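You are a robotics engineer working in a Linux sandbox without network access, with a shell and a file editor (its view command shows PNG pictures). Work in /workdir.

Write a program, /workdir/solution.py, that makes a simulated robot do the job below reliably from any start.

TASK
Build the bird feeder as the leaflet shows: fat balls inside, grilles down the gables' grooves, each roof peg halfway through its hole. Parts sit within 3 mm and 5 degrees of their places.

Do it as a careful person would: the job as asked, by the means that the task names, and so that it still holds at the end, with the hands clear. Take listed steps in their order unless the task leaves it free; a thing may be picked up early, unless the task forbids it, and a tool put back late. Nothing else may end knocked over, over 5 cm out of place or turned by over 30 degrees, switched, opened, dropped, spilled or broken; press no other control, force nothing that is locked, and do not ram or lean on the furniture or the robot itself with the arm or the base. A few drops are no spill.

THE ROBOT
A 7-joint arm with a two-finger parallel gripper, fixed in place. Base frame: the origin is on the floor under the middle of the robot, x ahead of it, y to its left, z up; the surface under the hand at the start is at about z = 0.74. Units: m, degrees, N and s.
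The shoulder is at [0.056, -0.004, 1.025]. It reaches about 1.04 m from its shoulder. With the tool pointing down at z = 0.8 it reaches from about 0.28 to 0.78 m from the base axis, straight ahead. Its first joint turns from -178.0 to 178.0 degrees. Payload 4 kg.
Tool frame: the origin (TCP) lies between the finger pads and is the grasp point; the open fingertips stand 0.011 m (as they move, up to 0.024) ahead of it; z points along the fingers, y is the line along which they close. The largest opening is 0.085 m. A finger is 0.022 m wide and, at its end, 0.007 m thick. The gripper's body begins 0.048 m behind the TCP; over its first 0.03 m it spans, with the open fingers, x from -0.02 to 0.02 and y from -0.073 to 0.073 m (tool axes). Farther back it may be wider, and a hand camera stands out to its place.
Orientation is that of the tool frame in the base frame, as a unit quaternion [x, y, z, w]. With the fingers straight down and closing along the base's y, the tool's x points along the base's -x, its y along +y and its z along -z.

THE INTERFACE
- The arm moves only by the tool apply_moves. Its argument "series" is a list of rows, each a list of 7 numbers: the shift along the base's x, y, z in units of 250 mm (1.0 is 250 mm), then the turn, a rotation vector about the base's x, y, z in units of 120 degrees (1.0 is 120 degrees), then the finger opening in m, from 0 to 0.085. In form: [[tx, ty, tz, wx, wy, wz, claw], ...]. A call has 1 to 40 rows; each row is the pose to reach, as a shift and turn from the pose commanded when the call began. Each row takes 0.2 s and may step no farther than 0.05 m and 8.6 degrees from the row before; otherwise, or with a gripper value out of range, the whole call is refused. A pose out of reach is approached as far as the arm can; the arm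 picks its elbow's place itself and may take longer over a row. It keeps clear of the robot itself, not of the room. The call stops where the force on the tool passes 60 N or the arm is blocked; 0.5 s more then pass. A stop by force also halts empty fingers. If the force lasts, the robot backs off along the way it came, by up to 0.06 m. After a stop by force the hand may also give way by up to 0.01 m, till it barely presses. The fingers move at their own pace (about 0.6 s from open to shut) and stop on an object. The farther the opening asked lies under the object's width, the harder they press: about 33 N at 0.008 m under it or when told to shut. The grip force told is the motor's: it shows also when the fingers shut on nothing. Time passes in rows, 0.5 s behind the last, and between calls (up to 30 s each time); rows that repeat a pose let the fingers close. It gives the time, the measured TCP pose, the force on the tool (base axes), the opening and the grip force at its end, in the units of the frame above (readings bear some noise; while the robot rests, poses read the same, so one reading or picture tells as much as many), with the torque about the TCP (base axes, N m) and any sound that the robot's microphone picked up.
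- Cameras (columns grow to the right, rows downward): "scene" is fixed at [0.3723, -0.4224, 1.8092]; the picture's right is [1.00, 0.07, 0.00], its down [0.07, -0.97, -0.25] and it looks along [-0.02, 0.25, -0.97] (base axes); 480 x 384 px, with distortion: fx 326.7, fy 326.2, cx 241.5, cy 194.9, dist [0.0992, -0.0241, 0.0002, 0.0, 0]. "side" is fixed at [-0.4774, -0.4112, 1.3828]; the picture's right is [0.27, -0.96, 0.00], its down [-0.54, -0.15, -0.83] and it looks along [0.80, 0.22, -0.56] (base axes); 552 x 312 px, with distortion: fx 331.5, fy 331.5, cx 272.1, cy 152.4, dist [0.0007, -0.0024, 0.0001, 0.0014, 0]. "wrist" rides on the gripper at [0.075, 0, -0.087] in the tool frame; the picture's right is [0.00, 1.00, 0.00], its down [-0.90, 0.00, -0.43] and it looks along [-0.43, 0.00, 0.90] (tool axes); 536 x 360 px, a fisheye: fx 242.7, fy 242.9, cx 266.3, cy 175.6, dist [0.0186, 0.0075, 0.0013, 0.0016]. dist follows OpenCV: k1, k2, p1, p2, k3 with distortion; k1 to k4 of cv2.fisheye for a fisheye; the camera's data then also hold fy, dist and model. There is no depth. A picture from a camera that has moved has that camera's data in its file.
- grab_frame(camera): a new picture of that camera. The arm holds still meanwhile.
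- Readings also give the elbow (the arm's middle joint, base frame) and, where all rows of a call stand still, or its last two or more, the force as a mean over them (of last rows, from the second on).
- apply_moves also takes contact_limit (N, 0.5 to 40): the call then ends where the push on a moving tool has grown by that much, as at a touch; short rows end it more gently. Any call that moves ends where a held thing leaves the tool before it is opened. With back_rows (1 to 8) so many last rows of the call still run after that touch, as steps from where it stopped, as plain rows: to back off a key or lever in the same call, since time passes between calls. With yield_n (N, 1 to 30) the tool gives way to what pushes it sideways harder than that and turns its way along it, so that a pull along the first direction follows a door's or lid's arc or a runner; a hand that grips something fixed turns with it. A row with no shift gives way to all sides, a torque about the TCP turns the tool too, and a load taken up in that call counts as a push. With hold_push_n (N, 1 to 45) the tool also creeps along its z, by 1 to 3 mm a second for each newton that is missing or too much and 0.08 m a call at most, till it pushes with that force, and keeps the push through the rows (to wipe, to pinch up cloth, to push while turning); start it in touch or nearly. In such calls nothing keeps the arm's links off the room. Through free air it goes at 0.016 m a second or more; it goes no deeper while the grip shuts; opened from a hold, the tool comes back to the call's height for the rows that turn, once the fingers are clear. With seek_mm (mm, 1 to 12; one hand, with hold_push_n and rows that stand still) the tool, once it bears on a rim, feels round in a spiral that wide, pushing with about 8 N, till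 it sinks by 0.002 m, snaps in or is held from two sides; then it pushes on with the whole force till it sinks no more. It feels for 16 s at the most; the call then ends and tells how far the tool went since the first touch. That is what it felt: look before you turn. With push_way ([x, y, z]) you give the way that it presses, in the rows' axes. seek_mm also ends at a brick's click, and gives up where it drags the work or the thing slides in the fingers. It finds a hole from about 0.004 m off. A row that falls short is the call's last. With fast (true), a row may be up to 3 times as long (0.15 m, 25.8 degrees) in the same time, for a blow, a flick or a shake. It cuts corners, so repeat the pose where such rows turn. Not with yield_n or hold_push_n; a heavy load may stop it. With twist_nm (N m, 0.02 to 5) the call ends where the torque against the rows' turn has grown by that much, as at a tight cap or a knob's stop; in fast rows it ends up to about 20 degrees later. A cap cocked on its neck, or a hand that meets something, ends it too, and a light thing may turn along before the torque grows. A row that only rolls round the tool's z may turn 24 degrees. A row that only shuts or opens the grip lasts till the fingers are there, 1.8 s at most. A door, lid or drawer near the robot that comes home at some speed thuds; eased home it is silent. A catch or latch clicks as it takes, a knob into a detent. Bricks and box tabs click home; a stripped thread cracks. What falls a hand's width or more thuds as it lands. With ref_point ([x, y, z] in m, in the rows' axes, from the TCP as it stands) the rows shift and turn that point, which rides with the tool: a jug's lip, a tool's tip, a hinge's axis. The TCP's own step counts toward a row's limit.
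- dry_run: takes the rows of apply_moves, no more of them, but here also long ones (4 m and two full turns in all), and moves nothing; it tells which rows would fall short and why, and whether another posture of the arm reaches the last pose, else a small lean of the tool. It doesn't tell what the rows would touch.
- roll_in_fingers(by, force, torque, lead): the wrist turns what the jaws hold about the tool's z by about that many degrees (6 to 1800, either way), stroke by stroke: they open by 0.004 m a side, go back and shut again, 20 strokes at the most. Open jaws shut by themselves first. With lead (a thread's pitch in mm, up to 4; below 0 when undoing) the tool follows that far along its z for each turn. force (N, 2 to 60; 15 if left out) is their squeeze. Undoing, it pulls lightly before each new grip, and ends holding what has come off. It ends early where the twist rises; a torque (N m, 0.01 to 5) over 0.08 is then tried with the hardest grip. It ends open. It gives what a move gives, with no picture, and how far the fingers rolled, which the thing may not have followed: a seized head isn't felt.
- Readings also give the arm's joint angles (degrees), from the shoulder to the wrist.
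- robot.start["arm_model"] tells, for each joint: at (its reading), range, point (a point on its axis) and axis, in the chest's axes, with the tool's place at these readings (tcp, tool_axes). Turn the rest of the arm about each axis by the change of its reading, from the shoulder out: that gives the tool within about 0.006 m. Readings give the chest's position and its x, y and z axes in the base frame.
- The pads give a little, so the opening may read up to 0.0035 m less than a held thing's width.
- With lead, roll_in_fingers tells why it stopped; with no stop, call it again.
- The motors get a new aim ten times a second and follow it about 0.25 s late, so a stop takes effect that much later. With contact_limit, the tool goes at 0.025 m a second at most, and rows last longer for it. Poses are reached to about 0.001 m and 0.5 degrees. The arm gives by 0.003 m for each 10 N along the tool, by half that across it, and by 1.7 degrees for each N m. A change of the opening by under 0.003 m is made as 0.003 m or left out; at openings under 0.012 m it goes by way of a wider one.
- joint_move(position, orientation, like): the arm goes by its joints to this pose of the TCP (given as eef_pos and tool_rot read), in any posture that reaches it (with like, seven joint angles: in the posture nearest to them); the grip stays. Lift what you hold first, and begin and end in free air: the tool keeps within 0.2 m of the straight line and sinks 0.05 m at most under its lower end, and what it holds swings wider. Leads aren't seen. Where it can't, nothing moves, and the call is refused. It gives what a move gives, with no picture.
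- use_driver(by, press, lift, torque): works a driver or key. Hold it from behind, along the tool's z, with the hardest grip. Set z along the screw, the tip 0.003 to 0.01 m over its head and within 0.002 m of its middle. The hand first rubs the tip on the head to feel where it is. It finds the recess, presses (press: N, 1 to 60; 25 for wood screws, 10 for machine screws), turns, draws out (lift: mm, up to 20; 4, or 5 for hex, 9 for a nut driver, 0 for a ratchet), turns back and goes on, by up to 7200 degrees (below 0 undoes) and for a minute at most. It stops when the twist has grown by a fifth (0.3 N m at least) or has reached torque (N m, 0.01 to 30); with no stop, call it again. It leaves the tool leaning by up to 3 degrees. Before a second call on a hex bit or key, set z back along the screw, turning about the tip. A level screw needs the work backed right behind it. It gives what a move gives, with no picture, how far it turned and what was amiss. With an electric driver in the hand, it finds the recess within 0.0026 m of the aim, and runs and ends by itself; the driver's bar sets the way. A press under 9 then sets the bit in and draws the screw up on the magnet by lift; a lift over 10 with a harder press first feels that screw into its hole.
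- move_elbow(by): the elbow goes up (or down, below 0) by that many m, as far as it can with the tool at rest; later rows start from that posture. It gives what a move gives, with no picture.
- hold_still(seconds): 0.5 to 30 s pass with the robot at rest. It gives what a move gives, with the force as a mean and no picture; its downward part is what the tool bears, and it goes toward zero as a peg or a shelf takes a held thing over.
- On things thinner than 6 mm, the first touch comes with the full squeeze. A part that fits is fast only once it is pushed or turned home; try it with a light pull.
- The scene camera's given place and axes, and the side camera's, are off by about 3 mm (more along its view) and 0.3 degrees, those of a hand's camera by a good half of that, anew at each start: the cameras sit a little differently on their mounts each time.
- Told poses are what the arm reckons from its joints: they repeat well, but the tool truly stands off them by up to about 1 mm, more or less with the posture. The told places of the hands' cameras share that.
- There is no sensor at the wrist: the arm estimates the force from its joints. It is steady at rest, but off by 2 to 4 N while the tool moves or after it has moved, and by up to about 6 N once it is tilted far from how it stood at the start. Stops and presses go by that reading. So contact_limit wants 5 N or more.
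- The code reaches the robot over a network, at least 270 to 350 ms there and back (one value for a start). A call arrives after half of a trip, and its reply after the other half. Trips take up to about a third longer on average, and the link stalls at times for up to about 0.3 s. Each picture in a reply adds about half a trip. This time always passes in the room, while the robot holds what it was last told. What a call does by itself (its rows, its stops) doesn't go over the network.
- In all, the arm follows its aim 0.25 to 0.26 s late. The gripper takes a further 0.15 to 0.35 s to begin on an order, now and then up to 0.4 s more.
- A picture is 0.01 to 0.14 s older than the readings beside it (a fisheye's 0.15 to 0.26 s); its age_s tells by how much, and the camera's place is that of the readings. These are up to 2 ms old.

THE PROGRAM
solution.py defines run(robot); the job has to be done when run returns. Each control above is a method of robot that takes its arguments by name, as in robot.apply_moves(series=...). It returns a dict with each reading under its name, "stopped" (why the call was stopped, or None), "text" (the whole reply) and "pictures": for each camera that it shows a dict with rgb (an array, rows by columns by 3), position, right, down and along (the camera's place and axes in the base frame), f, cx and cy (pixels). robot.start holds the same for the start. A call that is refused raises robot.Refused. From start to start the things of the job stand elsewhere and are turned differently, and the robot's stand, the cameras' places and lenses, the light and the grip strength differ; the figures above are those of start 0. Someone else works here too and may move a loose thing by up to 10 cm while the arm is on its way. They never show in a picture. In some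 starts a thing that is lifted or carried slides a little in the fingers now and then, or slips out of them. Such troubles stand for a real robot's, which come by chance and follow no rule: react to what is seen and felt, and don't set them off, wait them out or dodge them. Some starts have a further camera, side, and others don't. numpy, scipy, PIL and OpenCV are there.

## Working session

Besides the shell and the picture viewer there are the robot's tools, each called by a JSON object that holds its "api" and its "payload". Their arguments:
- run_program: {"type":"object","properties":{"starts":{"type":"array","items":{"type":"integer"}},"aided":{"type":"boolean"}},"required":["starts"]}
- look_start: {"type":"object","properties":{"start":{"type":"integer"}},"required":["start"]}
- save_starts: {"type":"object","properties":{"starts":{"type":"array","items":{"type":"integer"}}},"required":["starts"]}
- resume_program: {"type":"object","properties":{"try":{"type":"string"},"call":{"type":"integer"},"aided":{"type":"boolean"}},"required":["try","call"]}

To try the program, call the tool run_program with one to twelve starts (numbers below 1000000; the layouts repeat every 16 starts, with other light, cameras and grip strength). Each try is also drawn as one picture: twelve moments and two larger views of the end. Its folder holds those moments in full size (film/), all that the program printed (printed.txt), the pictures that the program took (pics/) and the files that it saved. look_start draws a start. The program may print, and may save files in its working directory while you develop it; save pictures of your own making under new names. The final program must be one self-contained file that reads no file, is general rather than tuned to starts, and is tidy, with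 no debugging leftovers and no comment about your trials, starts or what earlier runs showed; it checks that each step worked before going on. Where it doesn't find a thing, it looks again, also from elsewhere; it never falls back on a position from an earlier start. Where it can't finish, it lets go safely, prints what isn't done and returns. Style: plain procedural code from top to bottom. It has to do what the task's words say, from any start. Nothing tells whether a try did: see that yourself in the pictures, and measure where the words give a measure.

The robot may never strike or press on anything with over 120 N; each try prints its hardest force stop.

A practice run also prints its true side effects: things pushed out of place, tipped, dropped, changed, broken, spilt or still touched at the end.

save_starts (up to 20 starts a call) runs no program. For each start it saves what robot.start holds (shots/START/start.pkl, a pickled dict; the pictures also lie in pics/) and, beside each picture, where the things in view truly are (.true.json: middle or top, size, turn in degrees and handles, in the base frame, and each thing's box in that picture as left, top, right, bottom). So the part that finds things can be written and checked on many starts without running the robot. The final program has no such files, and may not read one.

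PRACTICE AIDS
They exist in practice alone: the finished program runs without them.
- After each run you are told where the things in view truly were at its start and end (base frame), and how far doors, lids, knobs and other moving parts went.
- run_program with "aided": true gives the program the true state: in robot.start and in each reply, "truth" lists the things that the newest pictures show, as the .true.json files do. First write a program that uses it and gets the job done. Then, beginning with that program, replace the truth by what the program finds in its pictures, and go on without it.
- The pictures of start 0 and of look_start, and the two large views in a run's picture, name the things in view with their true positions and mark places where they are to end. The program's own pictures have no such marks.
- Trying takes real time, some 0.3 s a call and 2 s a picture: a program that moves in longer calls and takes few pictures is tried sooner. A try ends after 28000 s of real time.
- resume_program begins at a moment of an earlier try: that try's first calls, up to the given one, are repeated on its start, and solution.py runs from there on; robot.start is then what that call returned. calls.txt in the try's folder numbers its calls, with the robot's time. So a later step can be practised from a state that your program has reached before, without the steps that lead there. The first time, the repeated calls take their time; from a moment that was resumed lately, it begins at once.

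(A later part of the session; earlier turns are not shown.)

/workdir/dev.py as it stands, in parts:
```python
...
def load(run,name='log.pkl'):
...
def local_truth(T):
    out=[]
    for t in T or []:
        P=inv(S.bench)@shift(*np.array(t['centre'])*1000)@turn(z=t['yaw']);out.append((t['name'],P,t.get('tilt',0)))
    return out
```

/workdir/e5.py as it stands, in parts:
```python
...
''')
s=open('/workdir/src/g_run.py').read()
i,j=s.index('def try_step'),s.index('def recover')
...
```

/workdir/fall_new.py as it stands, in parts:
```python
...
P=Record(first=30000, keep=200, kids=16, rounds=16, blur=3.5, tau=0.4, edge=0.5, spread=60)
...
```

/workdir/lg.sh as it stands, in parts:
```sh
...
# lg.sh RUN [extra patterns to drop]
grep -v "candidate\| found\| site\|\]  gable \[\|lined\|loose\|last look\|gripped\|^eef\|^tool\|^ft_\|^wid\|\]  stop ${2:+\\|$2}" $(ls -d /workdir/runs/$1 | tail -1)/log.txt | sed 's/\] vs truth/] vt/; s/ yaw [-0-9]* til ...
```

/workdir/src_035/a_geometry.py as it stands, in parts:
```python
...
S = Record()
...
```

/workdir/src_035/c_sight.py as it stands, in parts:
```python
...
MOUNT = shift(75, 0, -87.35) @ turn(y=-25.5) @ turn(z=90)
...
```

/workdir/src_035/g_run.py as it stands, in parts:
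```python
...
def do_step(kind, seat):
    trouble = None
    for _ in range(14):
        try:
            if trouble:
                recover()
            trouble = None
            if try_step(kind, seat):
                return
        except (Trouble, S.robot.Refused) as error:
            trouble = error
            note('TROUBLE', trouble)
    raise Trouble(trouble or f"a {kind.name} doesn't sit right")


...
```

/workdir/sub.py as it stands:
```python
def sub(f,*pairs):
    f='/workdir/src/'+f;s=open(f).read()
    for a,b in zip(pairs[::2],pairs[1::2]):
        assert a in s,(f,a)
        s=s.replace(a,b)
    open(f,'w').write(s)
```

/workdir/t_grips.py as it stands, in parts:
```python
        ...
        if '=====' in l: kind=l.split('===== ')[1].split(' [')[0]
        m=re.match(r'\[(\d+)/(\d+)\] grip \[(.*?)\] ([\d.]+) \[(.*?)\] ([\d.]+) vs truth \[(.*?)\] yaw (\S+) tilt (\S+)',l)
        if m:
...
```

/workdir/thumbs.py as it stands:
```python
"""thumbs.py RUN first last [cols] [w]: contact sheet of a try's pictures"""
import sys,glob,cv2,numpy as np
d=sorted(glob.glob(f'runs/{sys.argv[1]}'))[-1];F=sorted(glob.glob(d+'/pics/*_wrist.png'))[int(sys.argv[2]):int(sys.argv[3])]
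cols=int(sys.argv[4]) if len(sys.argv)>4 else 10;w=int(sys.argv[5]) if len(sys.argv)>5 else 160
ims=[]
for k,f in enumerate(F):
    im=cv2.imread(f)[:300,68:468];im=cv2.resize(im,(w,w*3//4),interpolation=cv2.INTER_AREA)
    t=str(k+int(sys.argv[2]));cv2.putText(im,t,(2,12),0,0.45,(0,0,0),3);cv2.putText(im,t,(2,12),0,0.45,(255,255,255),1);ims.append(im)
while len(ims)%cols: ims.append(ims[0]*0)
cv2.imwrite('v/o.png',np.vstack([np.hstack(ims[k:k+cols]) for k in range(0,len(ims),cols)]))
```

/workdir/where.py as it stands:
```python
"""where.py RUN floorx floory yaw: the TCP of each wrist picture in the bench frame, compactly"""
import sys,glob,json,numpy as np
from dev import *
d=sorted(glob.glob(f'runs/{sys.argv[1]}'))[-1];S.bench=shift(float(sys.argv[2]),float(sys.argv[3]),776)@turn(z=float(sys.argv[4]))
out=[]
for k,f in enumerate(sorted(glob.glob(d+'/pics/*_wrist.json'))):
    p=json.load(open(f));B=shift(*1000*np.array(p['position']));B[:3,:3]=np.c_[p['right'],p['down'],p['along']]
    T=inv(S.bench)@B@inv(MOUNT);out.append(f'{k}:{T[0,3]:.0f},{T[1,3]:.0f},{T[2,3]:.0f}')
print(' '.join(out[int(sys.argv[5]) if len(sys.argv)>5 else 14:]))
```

View /workdir/v/a.png

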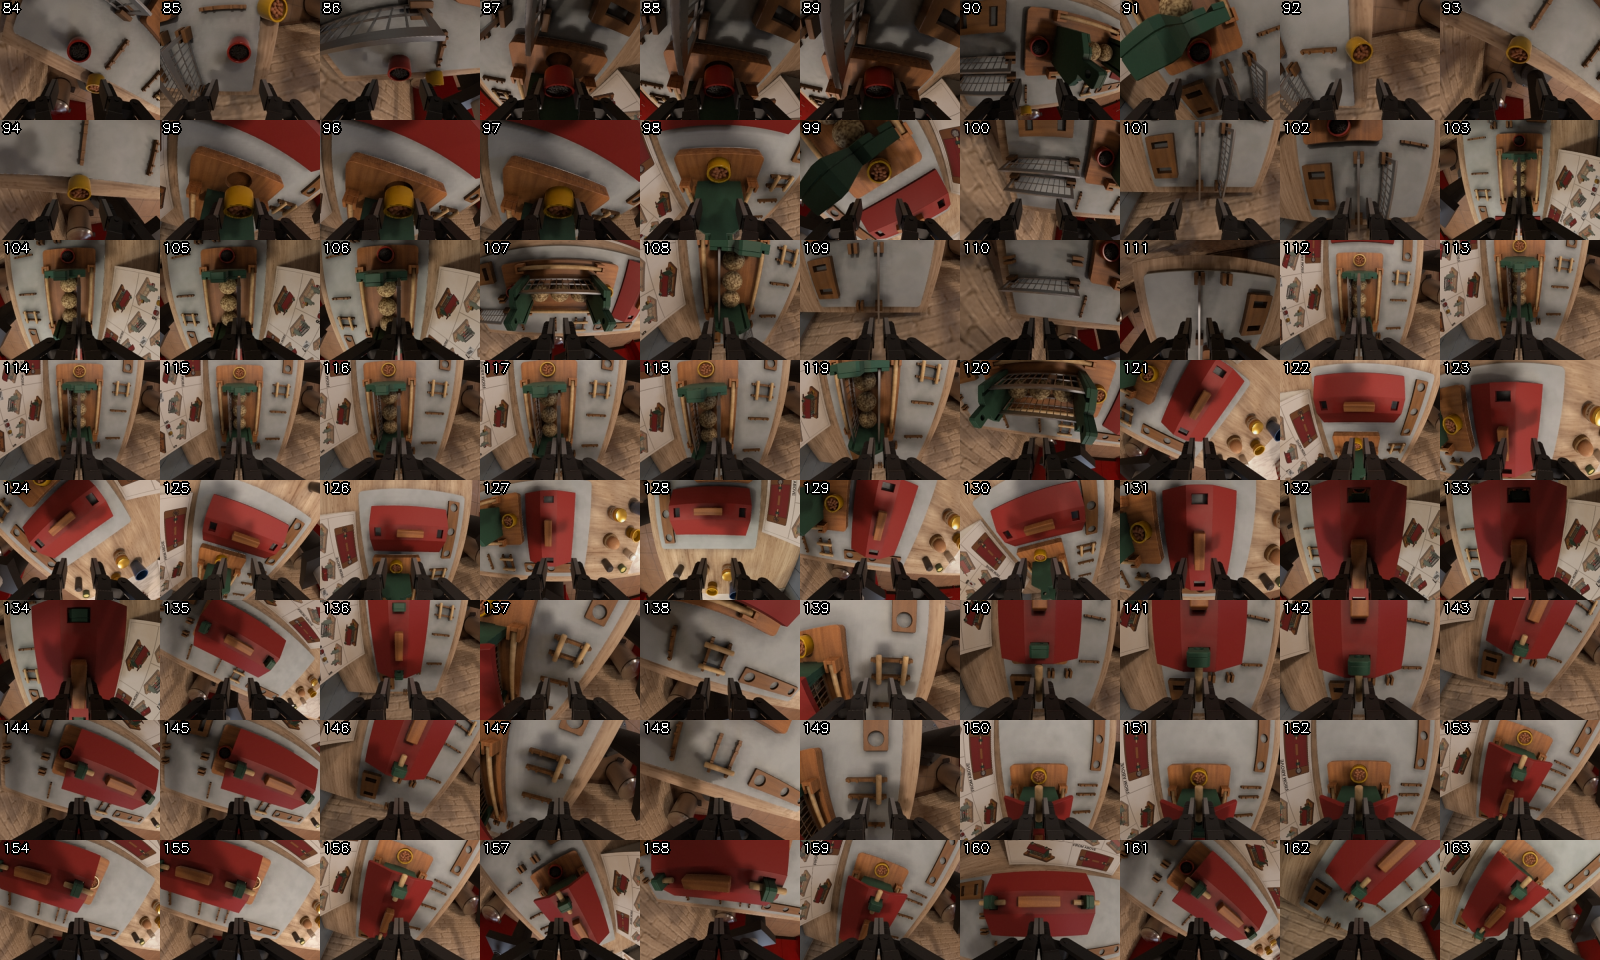

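View /workdir/v/b.png

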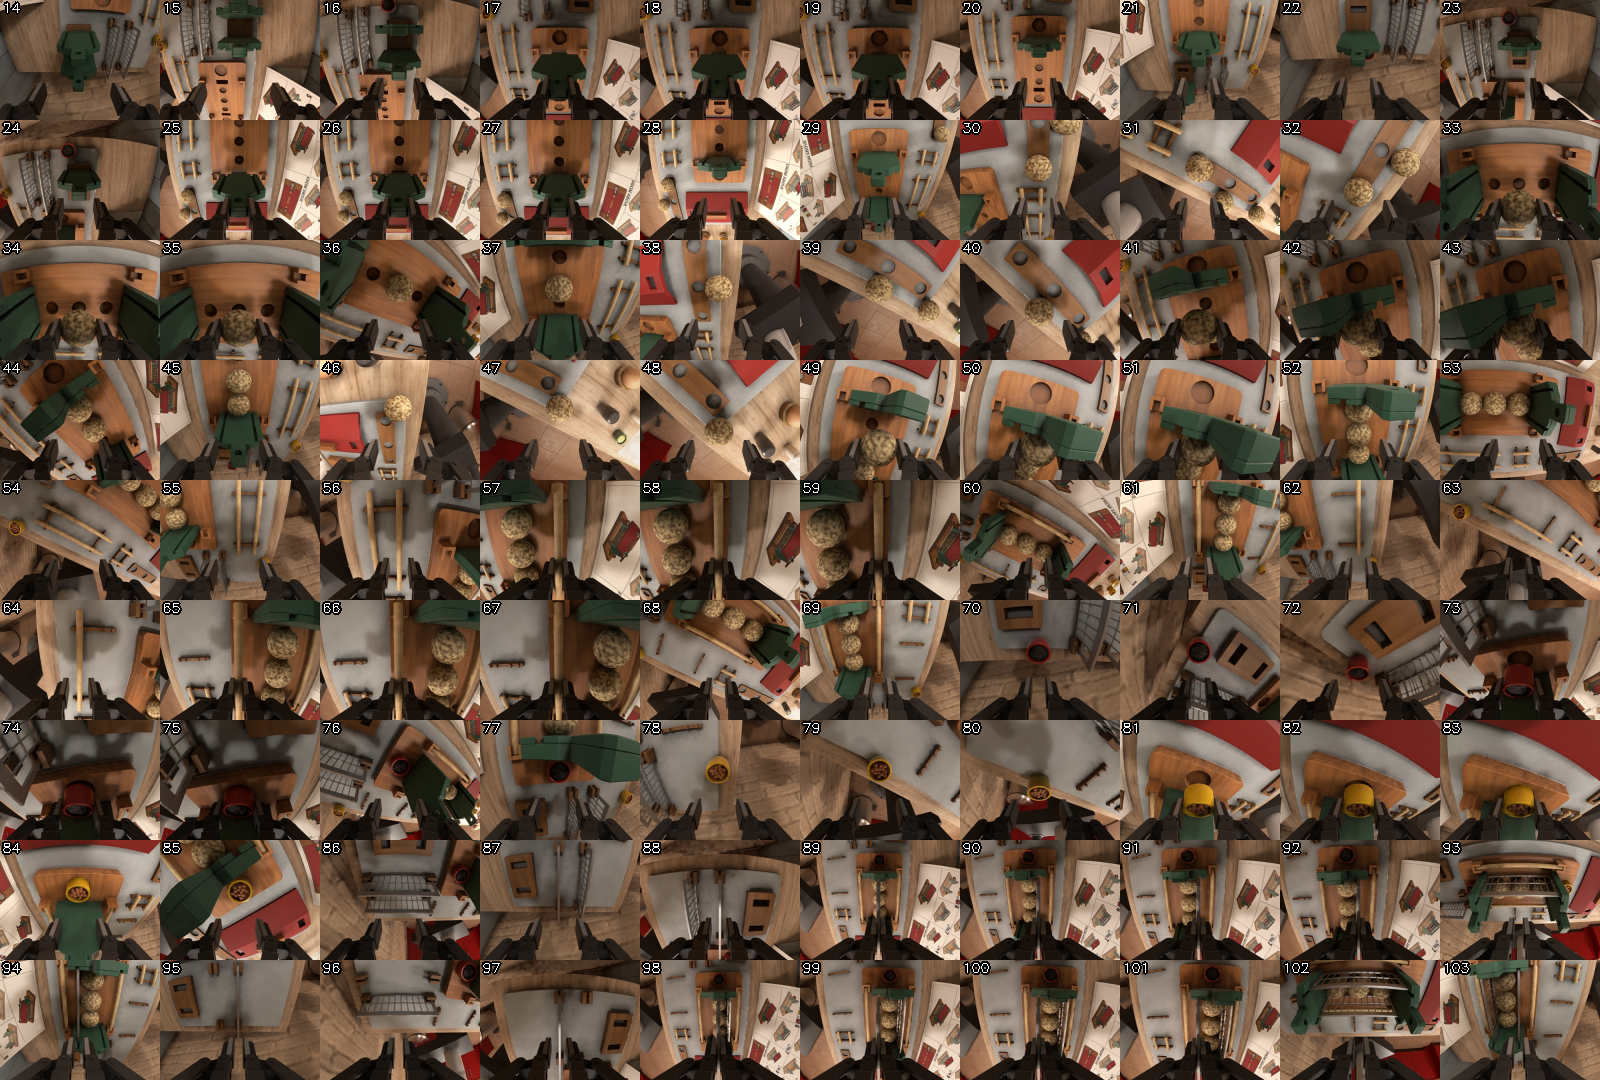

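```bash
cd /workdir && python thumbs.py 036_start3008 110 162 
```

```text
(no output)
```

View /workdir/v/o.png

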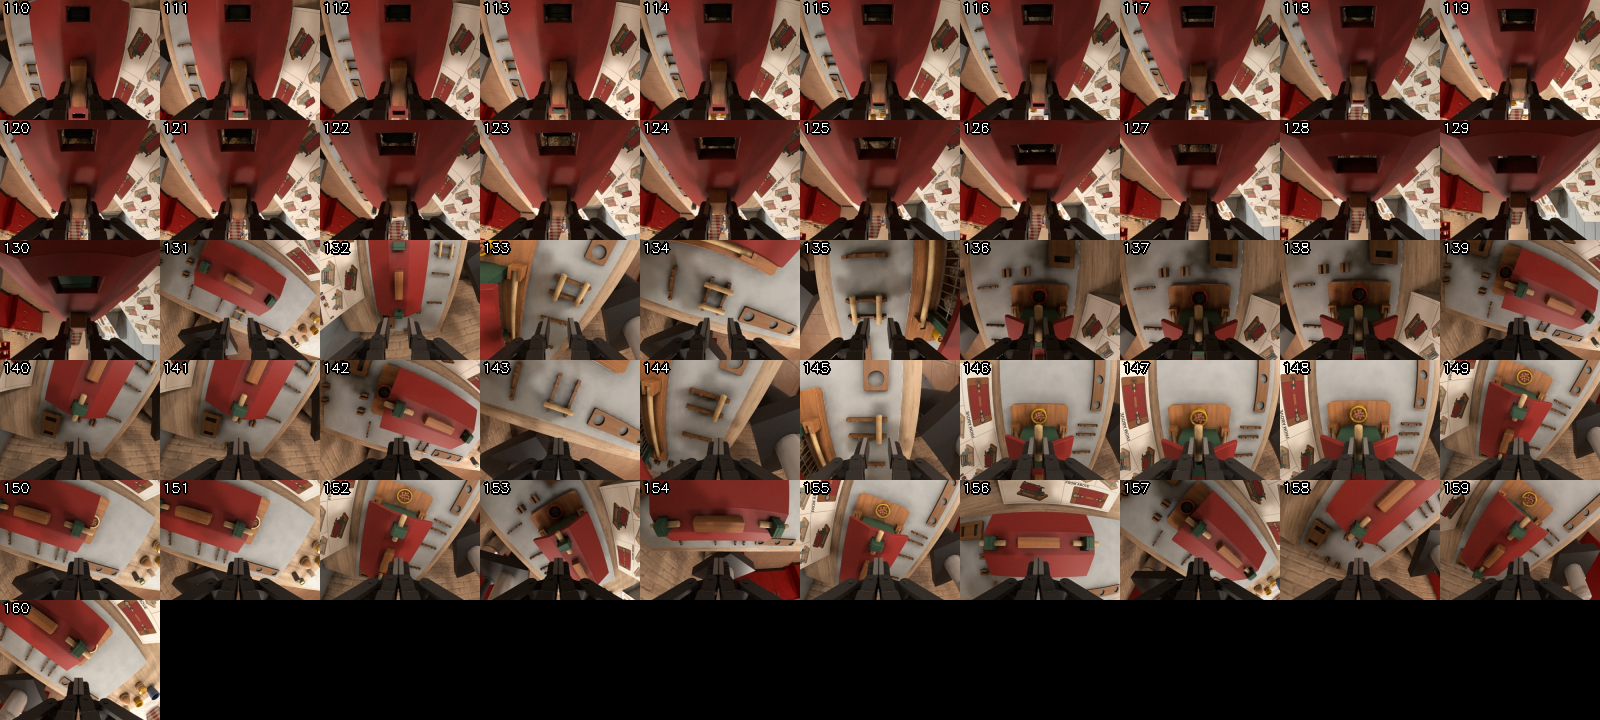

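```bash
cd /workdir && python summ.py '0[23][0-9]*' 2>/dev/null | grep -E "^0" | grep -E " ro([2-9]|1[0-9])" | cut -c1-110; python summ.py '0[23][0-9]*' 2>/dev/null | grep -cE "^0.* ro1 "; cat > e11.py <<'E'
from sub import sub
sub('g_run.py','for _ in range(14):','for _ in range(30):')
E
PYTHONPATH=. python e11.py; python build.py log
```

```text
022_start320 L0 ga1 ga3 ba1 ba1 ba1 pe1 pe1 cu1 cu1 gr1 gr1 ro2 pe3 pe1 pe0 pe0  real 1478 cpu 145 clock 1098.
022_start322 L2 ga4 ga2 ba1 ba1 ba1 pe1 pe1 cu1 cu1 gr8 gr1 ro3 pe1 pe1 pe0 pe0  real 1840 cpu 142 clock 1474.
022_start332 L12 ga1 ga1 ba1 ba2 ba1 pe1 pe1 cu1 cu1 gr1 gr1 ro5 pe1 pe1 pe0 pe0  real 1491 cpu 146 clock 1100
022_start333 L13 ga2 ga2 ba1 ba1 ba1 pe1 pe1 cu1 cu1 gr1 gr1 ro2 pe1 pe1 pe0 pe0 pe0  real 1423 cpu 146 clock 
025_start609 L1 ga5 ga1 ba1 ba1 ba1 pe1 pe1 cu1 cu1 gr1 gr1 ro6 pe2 pe3 pe0 pe0  real 2125 cpu 179 clock 1256.
025_start612 L4 ga2 ga5 ba1 ba1 ba1 pe1 pe1 cu1 cu1 gr1 gr1 ro2 pe1 pe1 pe0 pe0  real 1928 cpu 168 clock 1123.
025_start614 L6 ga1 ga1 ba1 ba1 ba1 pe1 pe1 cu1 cu1 gr1 gr1 ro2 pe1 pe1 pe0 pe0  real 1881 cpu 150 clock 1094.
025_start618 L10 ga3 ga3 ba1 ba1 ba1 pe1 pe1 cu1 cu1 gr1 gr1 ro4 pe1 pe1 pe0 pe0  real 1945 cpu 153 clock 1075
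30
1841 lines
```

{"api": "run_program", "payload": {"starts": [3008,3003], "aided": true}}

```text
start 3008: the program ran to its end; ended at 1213 s after 568 calls; force stops 0; side effects: none; picture: runs/037_start3008/film.png
truly, at the start (base frame, m): green gable middle [0.651, -0.12, 0.832], turned -135.0 degrees; wire grille middle [0.565, -0.072, 0.792], turned -135.0 degrees; short roof peg middle [0.242, -0.246, 0.767], turned -135.0 degrees; long perch middle [0.357, -0.131, 0.767], turned -135.0 degrees; sunflower seed cup middle [0.675, -0.055, 0.767], turned -81.0 degrees; green gable middle [0.601, -0.17, 0.832], turned 45.0 degrees; wire grille middle [0.526, -0.033, 0.792], turned -135.0 degrees; short roof peg middle [0.21, -0.214, 0.767], turned -135.0 degrees; long perch middle [0.325, -0.099, 0.767], turned -135.0 degrees; peanut cup middle [0.4, 0.03, 0.767], turned 1.0 degrees; fat ball middle [0.152, -0.279, 0.781], turned -135.0 degrees; fat ball middle [0.063, -0.31, 0.776], turned 135.0 degrees; fat ball middle [-0.01, -0.402, 0.776], turned 77.0 degrees; red feeder roof middle [0.194, -0.477, 0.78], turned -45.0 degrees; feeder floor middle [0.396, -0.29, 0.776], turned -135.0 degrees; joinery board middle [0.357, -0.251, 0.759], turned -135.0 degrees
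truly, at the end (base frame, m): green gable middle [0.333, -0.352, 0.838], turned -135.0 degrees; wire grille middle [0.419, -0.311, 0.816], turned 45.0 degrees; short roof peg middle [0.458, -0.227, 0.9], turned 45.0 degrees; long perch middle [0.442, -0.337, 0.793], turned -135.0 degrees; sunflower seed cup middle [0.489, -0.196, 0.781], turned 40.0 degrees; green gable middle [0.458, -0.227, 0.838], turned 45.0 degrees; wire grille middle [0.375, -0.267, 0.816], turned 45.0 degrees; short roof peg middle [0.333, -0.352, 0.9], turned -135.0 degrees; long perch middle [0.349, -0.243, 0.793], turned -135.0 degrees; peanut cup middle [0.303, -0.383, 0.781], turned 149.0 degrees; fat ball middle [0.396, -0.29, 0.797], turned -75.0 degrees; fat ball middle [0.433, -0.253, 0.797], turned 164.0 degrees; fat ball middle [0.359, -0.327, 0.797], turned -43.0 degrees; red feeder roof middle [0.395, -0.29, 0.884], turned 45.0 degrees; joinery board middle [0.357, -0.251, 0.759], turned -135.0 degrees; feeder floor middle [0.396, -0.29, 0.776], turned -135.0 degrees
The feeder is built.

start 3003: the program ran to its end; ended at 1089 s after 561 calls; force stops 0; side effects: none; picture: runs/037_start3003/film.png
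truly, at the start (base frame, m): green gable middle [0.495, 0.425, 0.832], turned -90.0 degrees; wire grille middle [0.4, 0.399, 0.792], turned -90.0 degrees; short roof peg middle [0.295, 0.047, 0.767], turned -90.0 degrees; long perch middle [0.295, 0.21, 0.767], turned -90.0 degrees; sunflower seed cup middle [0.199, 0.437, 0.762], turned -119.0 degrees; green gable middle [0.495, 0.355, 0.832], turned 90.0 degrees; wire grille middle [0.345, 0.399, 0.792], turned -90.0 degrees; short roof peg middle [0.25, 0.047, 0.767], turned -90.0 degrees; long perch middle [0.25, 0.21, 0.767], turned -90.0 degrees; peanut cup middle [0.453, 0.475, 0.767], turned -21.0 degrees; fat ball middle [0.255, -0.04, 0.781], turned -90.0 degrees; fat ball middle [0.255, -0.12, 0.781], turned -90.0 degrees; fat ball middle [0.193, -0.251, 0.764], turned -35.0 degrees; red feeder roof middle [0.425, -0.15, 0.78], turned 0.0 degrees; joinery board middle [0.38, 0.125, 0.759], turned -90.0 degrees; feeder floor middle [0.435, 0.125, 0.776], turned -90.0 degrees
truly, at the end (base frame, m): green gable middle [0.436, 0.037, 0.839], turned -90.0 degrees; wire grille middle [0.467, 0.127, 0.816], turned -90.0 degrees; short roof peg middle [0.436, 0.214, 0.9], turned -90.0 degrees; long perch middle [0.502, 0.126, 0.793], turned -90.0 degrees; sunflower seed cup middle [0.436, 0.257, 0.781], turned -51.0 degrees; green gable middle [0.436, 0.214, 0.838], turned 90.0 degrees; wire grille middle [0.405, 0.127, 0.816], turned -90.0 degrees; short roof peg middle [0.436, 0.037, 0.9], turned -90.0 degrees; long perch middle [0.37, 0.126, 0.793], turned -90.0 degrees; peanut cup middle [0.435, -0.006, 0.781], turned -56.0 degrees; fat ball middle [0.435, 0.125, 0.797], turned -30.0 degrees; fat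 ball middle [0.435, 0.177, 0.797], turned 41.0 degrees; fat ball middle [0.435, 0.073, 0.797], turned -171.0 degrees; red feeder roof middle [0.435, 0.126, 0.884], turned -90.0 degrees; joinery board middle [0.38, 0.125, 0.759], turned -90.0 degrees; feeder floor middle [0.435, 0.125, 0.776], turned -90.0 degrees
The feeder is built.
```

```bash
cd /workdir && for r in 037_start3008 025_start609 022_start332 025_start618 034_start2026; do echo == $r; sed -n '/===== roof \[/,/===== roof peg/p' runs/$r/log.txt | grep -E "grip |\] put |lined|gable|site|TROUB" | sed 's/vs truth/vt/; s/ yaw [-0-9]* tilt/ t/' | cut -c1-140 | head -24; done
```

```text
== 037_start3008
[440/118] grip [0.16 -0.14 -0.35 -0.13 -0.03 0.16] 0.57 [0.18 -0.05 -0.4 -0.07 -0.06 0.13] 0.58 vt [1. -0.1 -0.8] t 0
[442/119] grip [0.25 -0.03 -0.5 -0.15 -0.16 0.06] 0.58 [0.33 -0.05 -1.42 -0.22 -0.82 0.07] 0.59 vt [0.4 -0.7 -0.2] t 0
[442/119]  gable [0. 0. 0. 0. 0. 0.] 0.0
[442/119]  gable [0. 0. 0. 0. 0. 0.] 0.0
[447/119]  lined [0.66 -0.32 34.15] [-0.08 -0.23 0.08]
[449/120] grip [0.14 -0.07 -0.45 -0.13 -0.09 0.12] 0.6 [0.15 -0.09 -0.49 -0.14 -0.11 0.14] 0.6 vt [0.9 -1.2 0.3] t 0
[451/120] put 0 0.65 [-0.07 0.31 0.65] [0.01 -0.02 0.08] [1.4, 0.2, 0.2] False False
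[458/122]  gable [-0. 0.44 0.03 -0.01 -0. -0.01] 0.68
[458/122]  gable [-0.48 -0.25 0.24 0.01 -0.07 0.04] 0.5
== 025_start609
[416/115] grip [0.12 -0.1 -0.36 -0.25 -0.17 0.05] 0.57 [0.17 0.01 -1.31 -0.24 -0.88 -0.03] 0.58 vt [0.1 -0.8 0.8] t 0
[418/116] grip [0.23 -0.05 -0.31 -0.21 -0.26 0.08] 0.62 [0.34 -0. -1.25 -0.24 -0.99 0.02] 0.62 vt [0.4 -0.4 0.9] t 0
[418/116]  gable [0. 0. 0. 0. 0. 0.] 0.0
[418/116]  gable [0. 0. 0. 0. 0. 0.] 0.0
[423/116]  lined [0.32 0.13 35.66] [0. -0.25 -0.26]
[425/117] grip [-0.72 -0.08 -0.5 -0.11 -4.48 0.14] 0.57 [-0.94 -0.08 -1.02 -0.1 -4.69 0.17] 0.59 vt [-0.3 -0. 1.1] t 5
[425/117] put 0 28.06 [0.63 0.09 28.06] [-0.02 -0.61 -0.16] [0.5, -1.4, 3.8] False True
[428/118] grip [-0.64 -0.03 -0.61 -0.06 -4.67 0.11] 0.6 [-0.48 -0.12 -0.66 -0.1 -4.85 0.2] 0.61 vt [0.5 0.6 0.4] t 0
[428/118]  gable [0. 0. 0. 0. 0. 0.] 0.0
[428/118]  gable [0. 0. 0. 0. 0. 0.] 0.0
[429/118]  lined [0.15 0.32 35.8] [-0.19 -0.29 0.01]
[431/119] grip [-1.02 0.03 0.46 -0.05 -5.76 0.07] 0.34 [-1.31 -0.03 -1.09 -0.12 -9.05 -0.06] 0.58 vt [-0.3 -0.5 -1.1] t 5
[431/119] put 1 28.21 [-0.09 0.09 28.2] [-0.18 -0.55 -0.04] [1.1, -1.2, 3.3] False True
[434/120] grip [0.48 -0.06 -0.24 -0.02 -0.42 0.02] 0.6 [0.52 -0.05 -0.39 -0.01 -0.52 0.02] 0.6 vt [0.1 -0. 1.3] t 0
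[434/120]  gable [0. 0. 0. 0. 0. 0.] 0.0
[434/120]  gable [0. 0. 0. 0. 0. 0.] 0.0
[439/120]  lined [0.09 -0.81 35.82] [0.03 -0.31 0.32]
[441/121] grip [-0.55 -0.01 0.33 -0.07 -4.43 -0.05] 0.58 [-0.35 -0.01 0.06 -0.1 -4.8 -0.08] 0.62 vt [0.6 -0.1 -0.1] t 5
[441/121] put 2 29.04 [0.18 -1.16 29.01] [-0.06 -0.52 0.33] [3.3, -1.6, 5.4] False True
[444/122] grip [-0.29 -0.01 0.32 -0.03 -4.88 0.08] 0.6 [0.19 0.05 -0.06 0.04 -5.47 0.06] 0.6 vt [0.5 0.4 0.3] t 1
[444/122]  gable [0. 0. 0. 0. 0. 0.] 0.0
[444/122]  gable [0. 0. 0. 0. 0. 0.] 0.0
[448/122]  lined [0.04 -0.23 35.83] [-0.24 -0.3 0.11]
[450/123] grip [-1.07 0.21 1.33 -0.01 -4.3 0.21] 0.26 [-0.7 0.06 0.51 -0. -9.47 0.32] 0.66 vt [-0.2 -0.4 0.5] t 5
== 022_start332
[396/113] grip [-0.55 -0.06 -0.64 0.06 -0.14 0.14] 0.65 [-0.43 -0.13 -1.45 0.03 -0.7 0.19] 0.66 vt [0. 0.7 -0.2] t 0
[398/114] grip [-0.58 -0.09 -0.59 0.04 -0.08 0.17] 0.65 [-0.51 -0.08 -1.52 0.07 -0.66 0.16] 0.66 vt [0.7 0.5 -1.] t 0
[398/114]  gable [0. 0. 0. 0. 0. 0.] 0.0
[398/114]  gable [0. 0. 0. 0. 0. 0.] 0.0
[403/114]  lined [0.47 0.27 34.81] [0.18 0.05 -0.05]
[405/115] grip [-0.47 -0.07 -0.61 0.01 -4.8 0.09] 0.51 [-1.52 -0.14 -1.21 -0.07 -5.62 0.15] 0.65 vt [1.2 0.7 -0.2] t 6
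[405/115] put 0 26.81 [0.53 0.04 26.82] [0.18 0.05 -0.2] [1.3, -1.8, -0.3] False True
[408/116] grip [0.56 0.01 -0. -0.06 -0.42 0.05] 0.68 [0.63 -0.03 -0.08 -0.1 -0.51 0.07] 0.68 vt [0.5 1.1 -0.2] t 0
[408/116]  gable [0. 0. 0. 0. 0. 0.] 0.0
[408/116]  gable [0. 0. 0. 0. 0. 0.] 0.0
[413/116]  lined [0.1 0.35 37.05] [0.35 0.17 -0.12]
[414/116] put 1 36.35 [-0.08 0.02 36.34] [0.07 0.41 -0.13] [0.7, -1.0, -2.0] True False
[418/116]  lined [-0. -0.04 36.95] [0.05 0.04 -0.13]
[419/116] put 2 36.95 [-0. -0.04 36.95] [0.05 0.04 -0.13] [1.0, -0.1, -1.7] True False
[422/116]  lined [0.16 -0.09 37.15] [0.05 0.04 -0.13]
[423/116] put 3 37.15 [0.09 -0.16 37.15] [0.05 0.04 -0.13] [1.4, 0.1, -1.5] True False
[429/116]  lined [-0.26 0.01 37.15] [0.05 0.04 -0.13]
[431/117] grip [0.44 0.01 0.06 -0. -0.65 0.02] 0.68 [0.52 0.02 -0.02 0.01 -0.75 0.02] 0.68 vt [0.1 1.4 -0.] t 0
[433/117] put 4 0.95 [-0.13 0.07 0.95] [-0.08 0.09 0.33] [0.0, -0.3, 0.9] False False
[440/119]  gable [-0.48 0.43 0.21 -0. -0.07 0.03] 0.55
[440/119]  gable [-0.26 0.76 0.6 -0.01 -0.04 0.] 0.48
== 025_start618
[385/107] grip [-1.12 -0.04 -0.61 -0.07 -0.32 0.22] 0.59 [-1.17 -0.12 -0.65 -0.12 -0.29 0.29] 0.59 vt [-0.6 0.2 -0.9] t 0
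[387/108] grip [-1.11 0.1 -1.12 -0.15 -0.53 0.12] 0.55 [-1.13 0.12 -1.33 -0.18 -0.58 0.11] 0.55 vt [-0.4 0.3 -0.1] t 0
[387/108]  gable [0. 0. 0. 0. 0. 0.] 0.0
[387/108]  gable [0. 0. 0. 0. 0. 0.] 0.0
[391/108]  lined [-0.22 -0.02 35.13] [-0.24 -0.56 -0.01]
[393/109] grip [-0.91 -0.09 -1.46 -0.06 -5.33 0.08] 0.52 [-2.01 -0.04 -1.64 -0.07 -5.12 0.04] 0.57 vt [-1.2 -0.3 0.1] t 5
[393/109] put 0 28.22 [-0.19 -0.21 28.24] [-0.16 -0.64 -0.17] [0.0, -1.1, 3.9] False True
[396/110] grip [-1.52 -0.05 -1.36 -0.05 -5.2 0.08] 0.55 [-1.3 -0.16 -1.84 -0.17 -5.72 -0.] 0.57 vt [0.3 0.3 -0.4] t 0
[396/110]  gable [0. 0. 0. 0. 0. 0.] 0.0
[396/110]  gable [0. 0. 0. 0. 0. 0.] 0.0
[397/110]  lined [0.06 0.26 36.13] [-0.18 -0.7 -0.04]
[399/111] grip [-1.87 0.01 0.39 -0.01 -6.22 0.18] 0.35 [-2.22 -0.13 -1.05 -0.17 -9.48 0.02] 0.57 vt [-1.2 0.7 -1.5] t 5
[399/111] put 1 29.44 [-0.78 0.05 29.43] [-0.17 -0.86 0.12] [-1.2, -0.4, 3.3] False True
[402/112] grip [0.23 -0.02 -0.1 0.04 -0.75 0.16] 0.58 [0.3 0.03 -0.16 0.11 -0.85 0.18] 0.58 vt [0. -0.3 -0.2] t 1
[402/112]  gable [0. 0. 0. 0. 0. 0.] 0.0
[402/112]  gable [0. 0. 0. 0. 0. 0.] 0.0
[403/112]  lined [-0.12 0.15 36.98] [-0.19 -0.45 0.02]
[404/112] put 2 36.8 [-0.43 0.29 36.79] [-0.11 -0.21 0.01] [-0.9, 0.0, -0.8] True False
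[406/112]  lined [-0.26 0.11 36.79] [-0.11 -0.21 0.01]
[408/113] grip [0.13 0.03 -0.06 0.05 -0.66 0.15] 0.6 [0.2 0.03 -0.15 0.06 -0.75 0.15] 0.6 vt [0.9 -0.2 0.2] t 1
[410/113] put 3 1.5 [-0.62 0.26 1.49] [-0.03 -0.13 0.01] [-1.1, 0.5, 1.1] False False
[417/115]  gable [-0.45 0.51 -0.07 -0.01 -0.08 0.09] 0.57
[417/115]  gable [-0.15 0.12 -0.12 -0. -0.03 0.04] 0.49
== 034_start2026
[399/111] grip [0.33 -0.05 -1.21 0.1 -0.77 0.09] 0.57 [0.38 -0. -1.34 0.14 -0.89 0.06] 0.57 
[401/112] grip [0.23 0.09 -1.82 -0.14 -0.97 -0.1] 0.56 [0.33 0.15 -2.53 -0.23 -1.37 -0.18] 0.57 
[401/112]  gable [0. 0. 0. 0. 0. 0.] 0.0
[401/112]  gable [0. 0. 0. 0. 0. 0.] 0.0
[405/112]  lined [-0.21 -0.19 35.89] [0.3 0.13 -0.06]
[407/113] grip [0.69 -0.01 -1.75 0.03 3.07 0.16] 0.54 [0.73 -0.01 -0.77 0.06 3.91 0.18] 0.59 
[407/113] put 0 28.59 [0.09 -0.25 28.59] [0.22 0.38 0.11] [-0.2, -0.8, 2.4] False True
[410/114] grip [0.41 -0.03 -1.57 -0.24 3.72 0.17] 0.57 [0.09 -0.13 -1.63 -0.38 4.03 0.25] 0.59 
[410/114]  gable [0. 0. 0. 0. 0. 0.] 0.0
[410/114]  gable [0. 0. 0. 0. 0. 0.] 0.0
[413/114]  lined [-0.11 -0.02 35.33] [-0.01 0.21 0.]
[415/115] grip [0.38 -0.01 -0.69 -0.01 3.92 0.14] 0.62 [0.32 -0.05 -0.47 -0.04 4.18 0.16] 0.62 
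[417/115] put 1 1.54 [0.35 -0.08 1.55] [0.06 -0.36 0.25] [-1.1, -0.4, -1.0] False False
[424/117]  gable [-0.54 0.35 0.04 -0.01 -0.09 0.03] 0.57
[424/117]  gable [-0.15 0.04 0.02 0. -0.02 0.06] 0.51
```

```bash
cd /workdir && python - <<'E'
import glob,cv2,numpy as np
F=sorted(glob.glob('runs/036_start3008/pics/*_wrist.png'))
ims=[cv2.resize(cv2.imread(F[k])[:340,118:418],None,fx=1.33,fy=1.33,interpolation=cv2.INTER_CUBIC) for k in (106,107,108,109,110,111,112,113)]
ims=[np.clip((i/255.)**0.6*255,0,255).astype(np.uint8) for i in ims]
cv2.imwrite('v/o.png',np.vstack([np.hstack(ims[:4]),np.hstack(ims[4:])]))
E
python where.py 036_start3008 396 -290 -135 104 | cut -c1-520
```

```text
104:281,-12,158 105:287,-30,157 106:276,-12,86 107:1,-2,202 108:1,-1,182 109:1,-2,172 110:0,-2,181 111:-0,-1,171 112:-1,-2,179 113:-3,-2,171 114:-2,-2,180 115:-4,-2,171 116:-5,-2,181 117:-7,-3,171 118:-7,-2,181 119:-9,-3,172 120:-9,-2,182 121:-10,-2,184 122:-10,-1,173 123:-8,-2,183 124:-12,-2,173 125:-12,-2,183 126:-14,-1,172 127:-14,-1,182 128:-13,-2,171 129:-7,-2,180 130:-19,-1,170 131:12,-21,261 132:3,-2,263 133:67,-145,82 134:87,-167,78 135:78,-146,56 136:-132,-1,166 137:-129,-1,144 138:-120,-1,144 139:-81,-27,
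```

View /workdir/v/o.png

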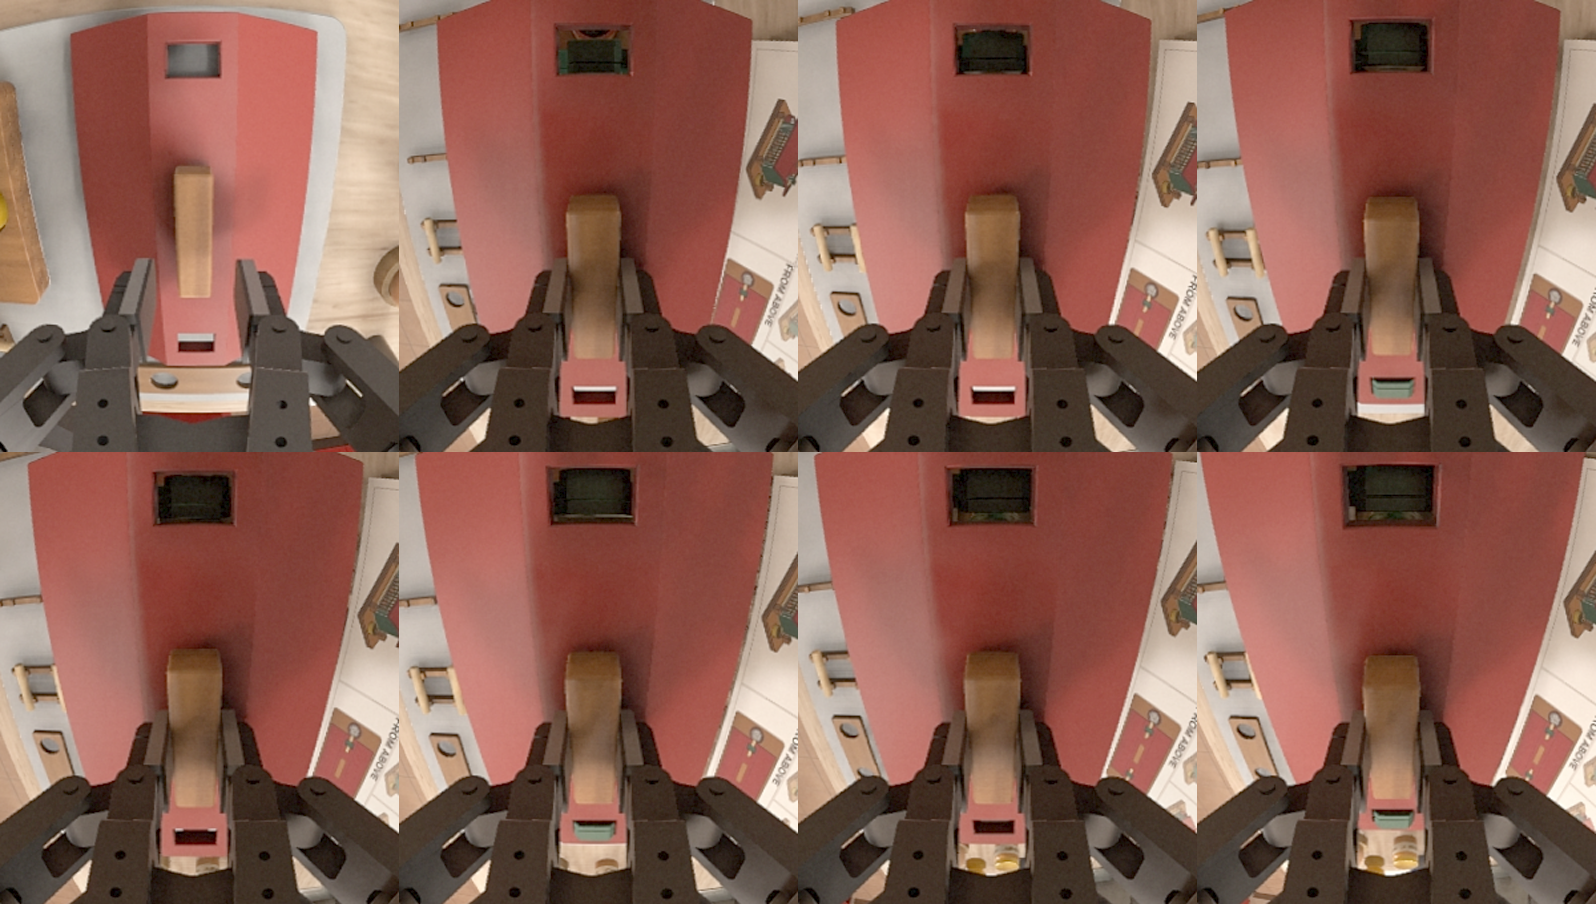

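```bash
cd /workdir && cat > t_roof.py <<'E'
from dev import *
rows=[]
for d in sorted(glob.glob('/workdir/runs/0[23]*/log.pkl')):
    E=[]
    with open(d,'rb') as f:
        while True:
            try: e=pickle.load(f)
            except Exception: break
            if e.get('truth') and e.get('held') is not None and e['parts'][e['held']][0]=='roof' and 165<e['tool'][2,3]<190 and abs(e['tool'][0,3])<30 and abs(e['tool'][1,3])<5: E.append(e)
    if len(E)<2: continue
    out=[]
    for e in E[:4]:
        S.bench=e['bench'];T=local_truth(e['truth'])
        R=[P for n,P,t in T if n=='red feeder roof'];G=sorted([P[0,3] for n,P,t in T if n=='green gable']);F=[P[0,3] for n,P,t in T if n=='feeder floor']
        tl=[t for n,P,t in T if n=='red feeder roof']
        if not R: continue
        s=np.sign((e['tool']@MOUNT)[0,3]);est=(e['tool']@e['grip'])[0,3]
        out.append((s,round(e['tool'][2,3]),round(s*(R[0][0,3]-np.mean(G)),1) if len(G)==2 else None,round(G[1]-G[0]-176,1) if len(G)==2 else None,round(s*(R[0][0,3]-est),1),tl[0],round(s*est,1)))
    o=out[1];print(d.split('/')[-2],len(E),*[float(x) if x is not None else None for x in o]);rows.append(o)
for s in (1,-1):
    for k in (2,3,4):
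        v=[r[k] for r in rows if r[k] is not None and r[0]==s]
        if v: print(s,k,len(v),np.mean(v).round(2),np.std(v).round(2))
E
python t_roof.py 2>&1 | tail -60
```

```text
022_start320 4 1.0 172.0 0.4 1.5 -1.5 5.0 1.5
022_start322 2 -1.0 172.0 -0.0 -0.0 -0.0 0.0 0.6
022_start323 2 1.0 171.0 0.4 0.1 0.4 0.0 3.4
022_start324 2 -1.0 174.0 0.3 0.1 0.2 1.0 -0.4
022_start326 2 -1.0 171.0 0.4 0.1 0.5 0.0 -1.3
022_start329 2 1.0 170.0 1.0 -0.0 1.5 0.0 0.1
022_start331 2 -1.0 171.0 -0.5 1.0 -0.2 0.0 -1.9
022_start332 4 1.0 170.0 0.7 0.8 -1.0 6.0 -0.7
022_start333 2 -1.0 172.0 -0.0 -0.6 0.8 0.0 -1.3
022_start334 2 -1.0 171.0 -0.4 0.1 0.8 0.0 -1.7
022_start335 2 1.0 170.0 0.4 0.1 0.7 2.0 0.1
023_start401 2 1.0 171.0 0.7 -0.6 0.7 0.0 -0.4
023_start402 2 1.0 171.0 -0.0 -0.0 0.4 0.0 1.5
023_start403 2 -1.0 170.0 1.1 0.1 0.1 0.0 0.1
023_start405 2 1.0 170.0 1.0 -0.0 0.3 0.0 0.9
023_start409 2 -1.0 170.0 -0.0 -0.0 0.4 0.0 -3.2
023_start410 2 1.0 169.0 -0.0 -0.0 0.4 1.0 1.8
023_start411 2 -1.0 171.0 0.0 0.0 0.1 0.0 -0.6
023_start414 2 -1.0 170.0 -0.7 0.8 0.5 0.0 -4.2
025_start608 2 -1.0 170.0 -0.4 0.1 -0.4 0.0 -1.9
025_start609 11 -1.0 172.0 -0.7 0.8 -1.3 5.0 -0.7
025_start610 2 -1.0 170.0 -0.0 -0.0 -0.4 0.0 3.2
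025_start611 2 1.0 170.0 -0.4 0.1 0.2 0.0 0.5
025_start612 4 -1.0 171.0 1.4 -0.6 2.4 4.0 -1.6
025_start613 2 1.0 170.0 -0.0 -0.0 0.6 0.0 1.1
025_start614 2 -1.0 171.0 1.1 0.1 1.1 0.0 -2.1
025_start615 2 -1.0 171.0 -0.4 0.1 1.2 0.0 1.2
025_start616 2 -1.0 170.0 -0.4 0.1 -0.0 0.0 -2.6
025_start618 6 -1.0 170.0 0.5 1.0 -0.3 5.0 -0.5
025_start619 2 -1.0 170.0 -0.0 -0.0 0.9 0.0 0.7
026_start709 2 1.0 170.0 -0.0 -0.0 0.9 0.0 -0.2
026_start716 2 -1.0 171.0 -0.7 0.8 0.3 0.0 -1.5
028_start812 2 1.0 168.0 0.4 0.1 0.7 0.0 0.9
028_start813 2 -1.0 172.0 0.4 0.1 0.2 1.0 0.2
028_start817 2 -1.0 170.0 0.0 0.8 0.2 0.0 -0.8
028_start821 2 1.0 170.0 0.0 -0.0 0.4 0.0 0.6
028_start822 2 1.0 169.0 0.0 0.8 -0.2 0.0 0.9
028_start826 2 -1.0 170.0 0.0 -0.0 0.9 1.0 0.1
030_start1000 6 -1.0 172.0 1.4 -0.6 1.7 6.0 0.5
030_start1001 2 1.0 171.0 1.0 -0.0 -0.4 0.0 -0.0
030_start1002 2 -1.0 171.0 -0.5 1.0 0.4 0.0 1.3
030_start1003 2 1.0 170.0 0.0 -0.0 -0.0 0.0 2.1
030_start1004 2 -1.0 171.0 1.1 0.1 0.3 0.0 -1.1
030_start1005 2 1.0 171.0 0.7 -0.6 -0.0 0.0 2.2
030_start1007 2 -1.0 170.0 0.0 -0.6 0.1 0.0 1.1
030_start1008 2 1.0 170.0 1.8 0.1 0.7 0.0 2.7
031_start1105 2 -1.0 169.0 -0.0 -0.6 0.4 1.0 -0.6
031_start1106 2 -1.0 174.0 -1.0 -0.0 0.1 1.0 -0.7
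031_start1108 2 -1.0 171.0 -0.0 0.8 0.4 0.0 -0.7
037_start3003 2 1.0 171.0 0.0 -0.0 0.4 0.0 -1.2
037_start3008 2 -1.0 170.0 -0.7 -0.6 0.8 0.0 -2.1
1 2 20 0.4 0.51
1 3 20 0.12 0.45
1 4 20 0.26 0.65
-1 2 31 0.04 0.63
-1 3 31 0.14 0.5
-1 4 31 0.39 0.66
```

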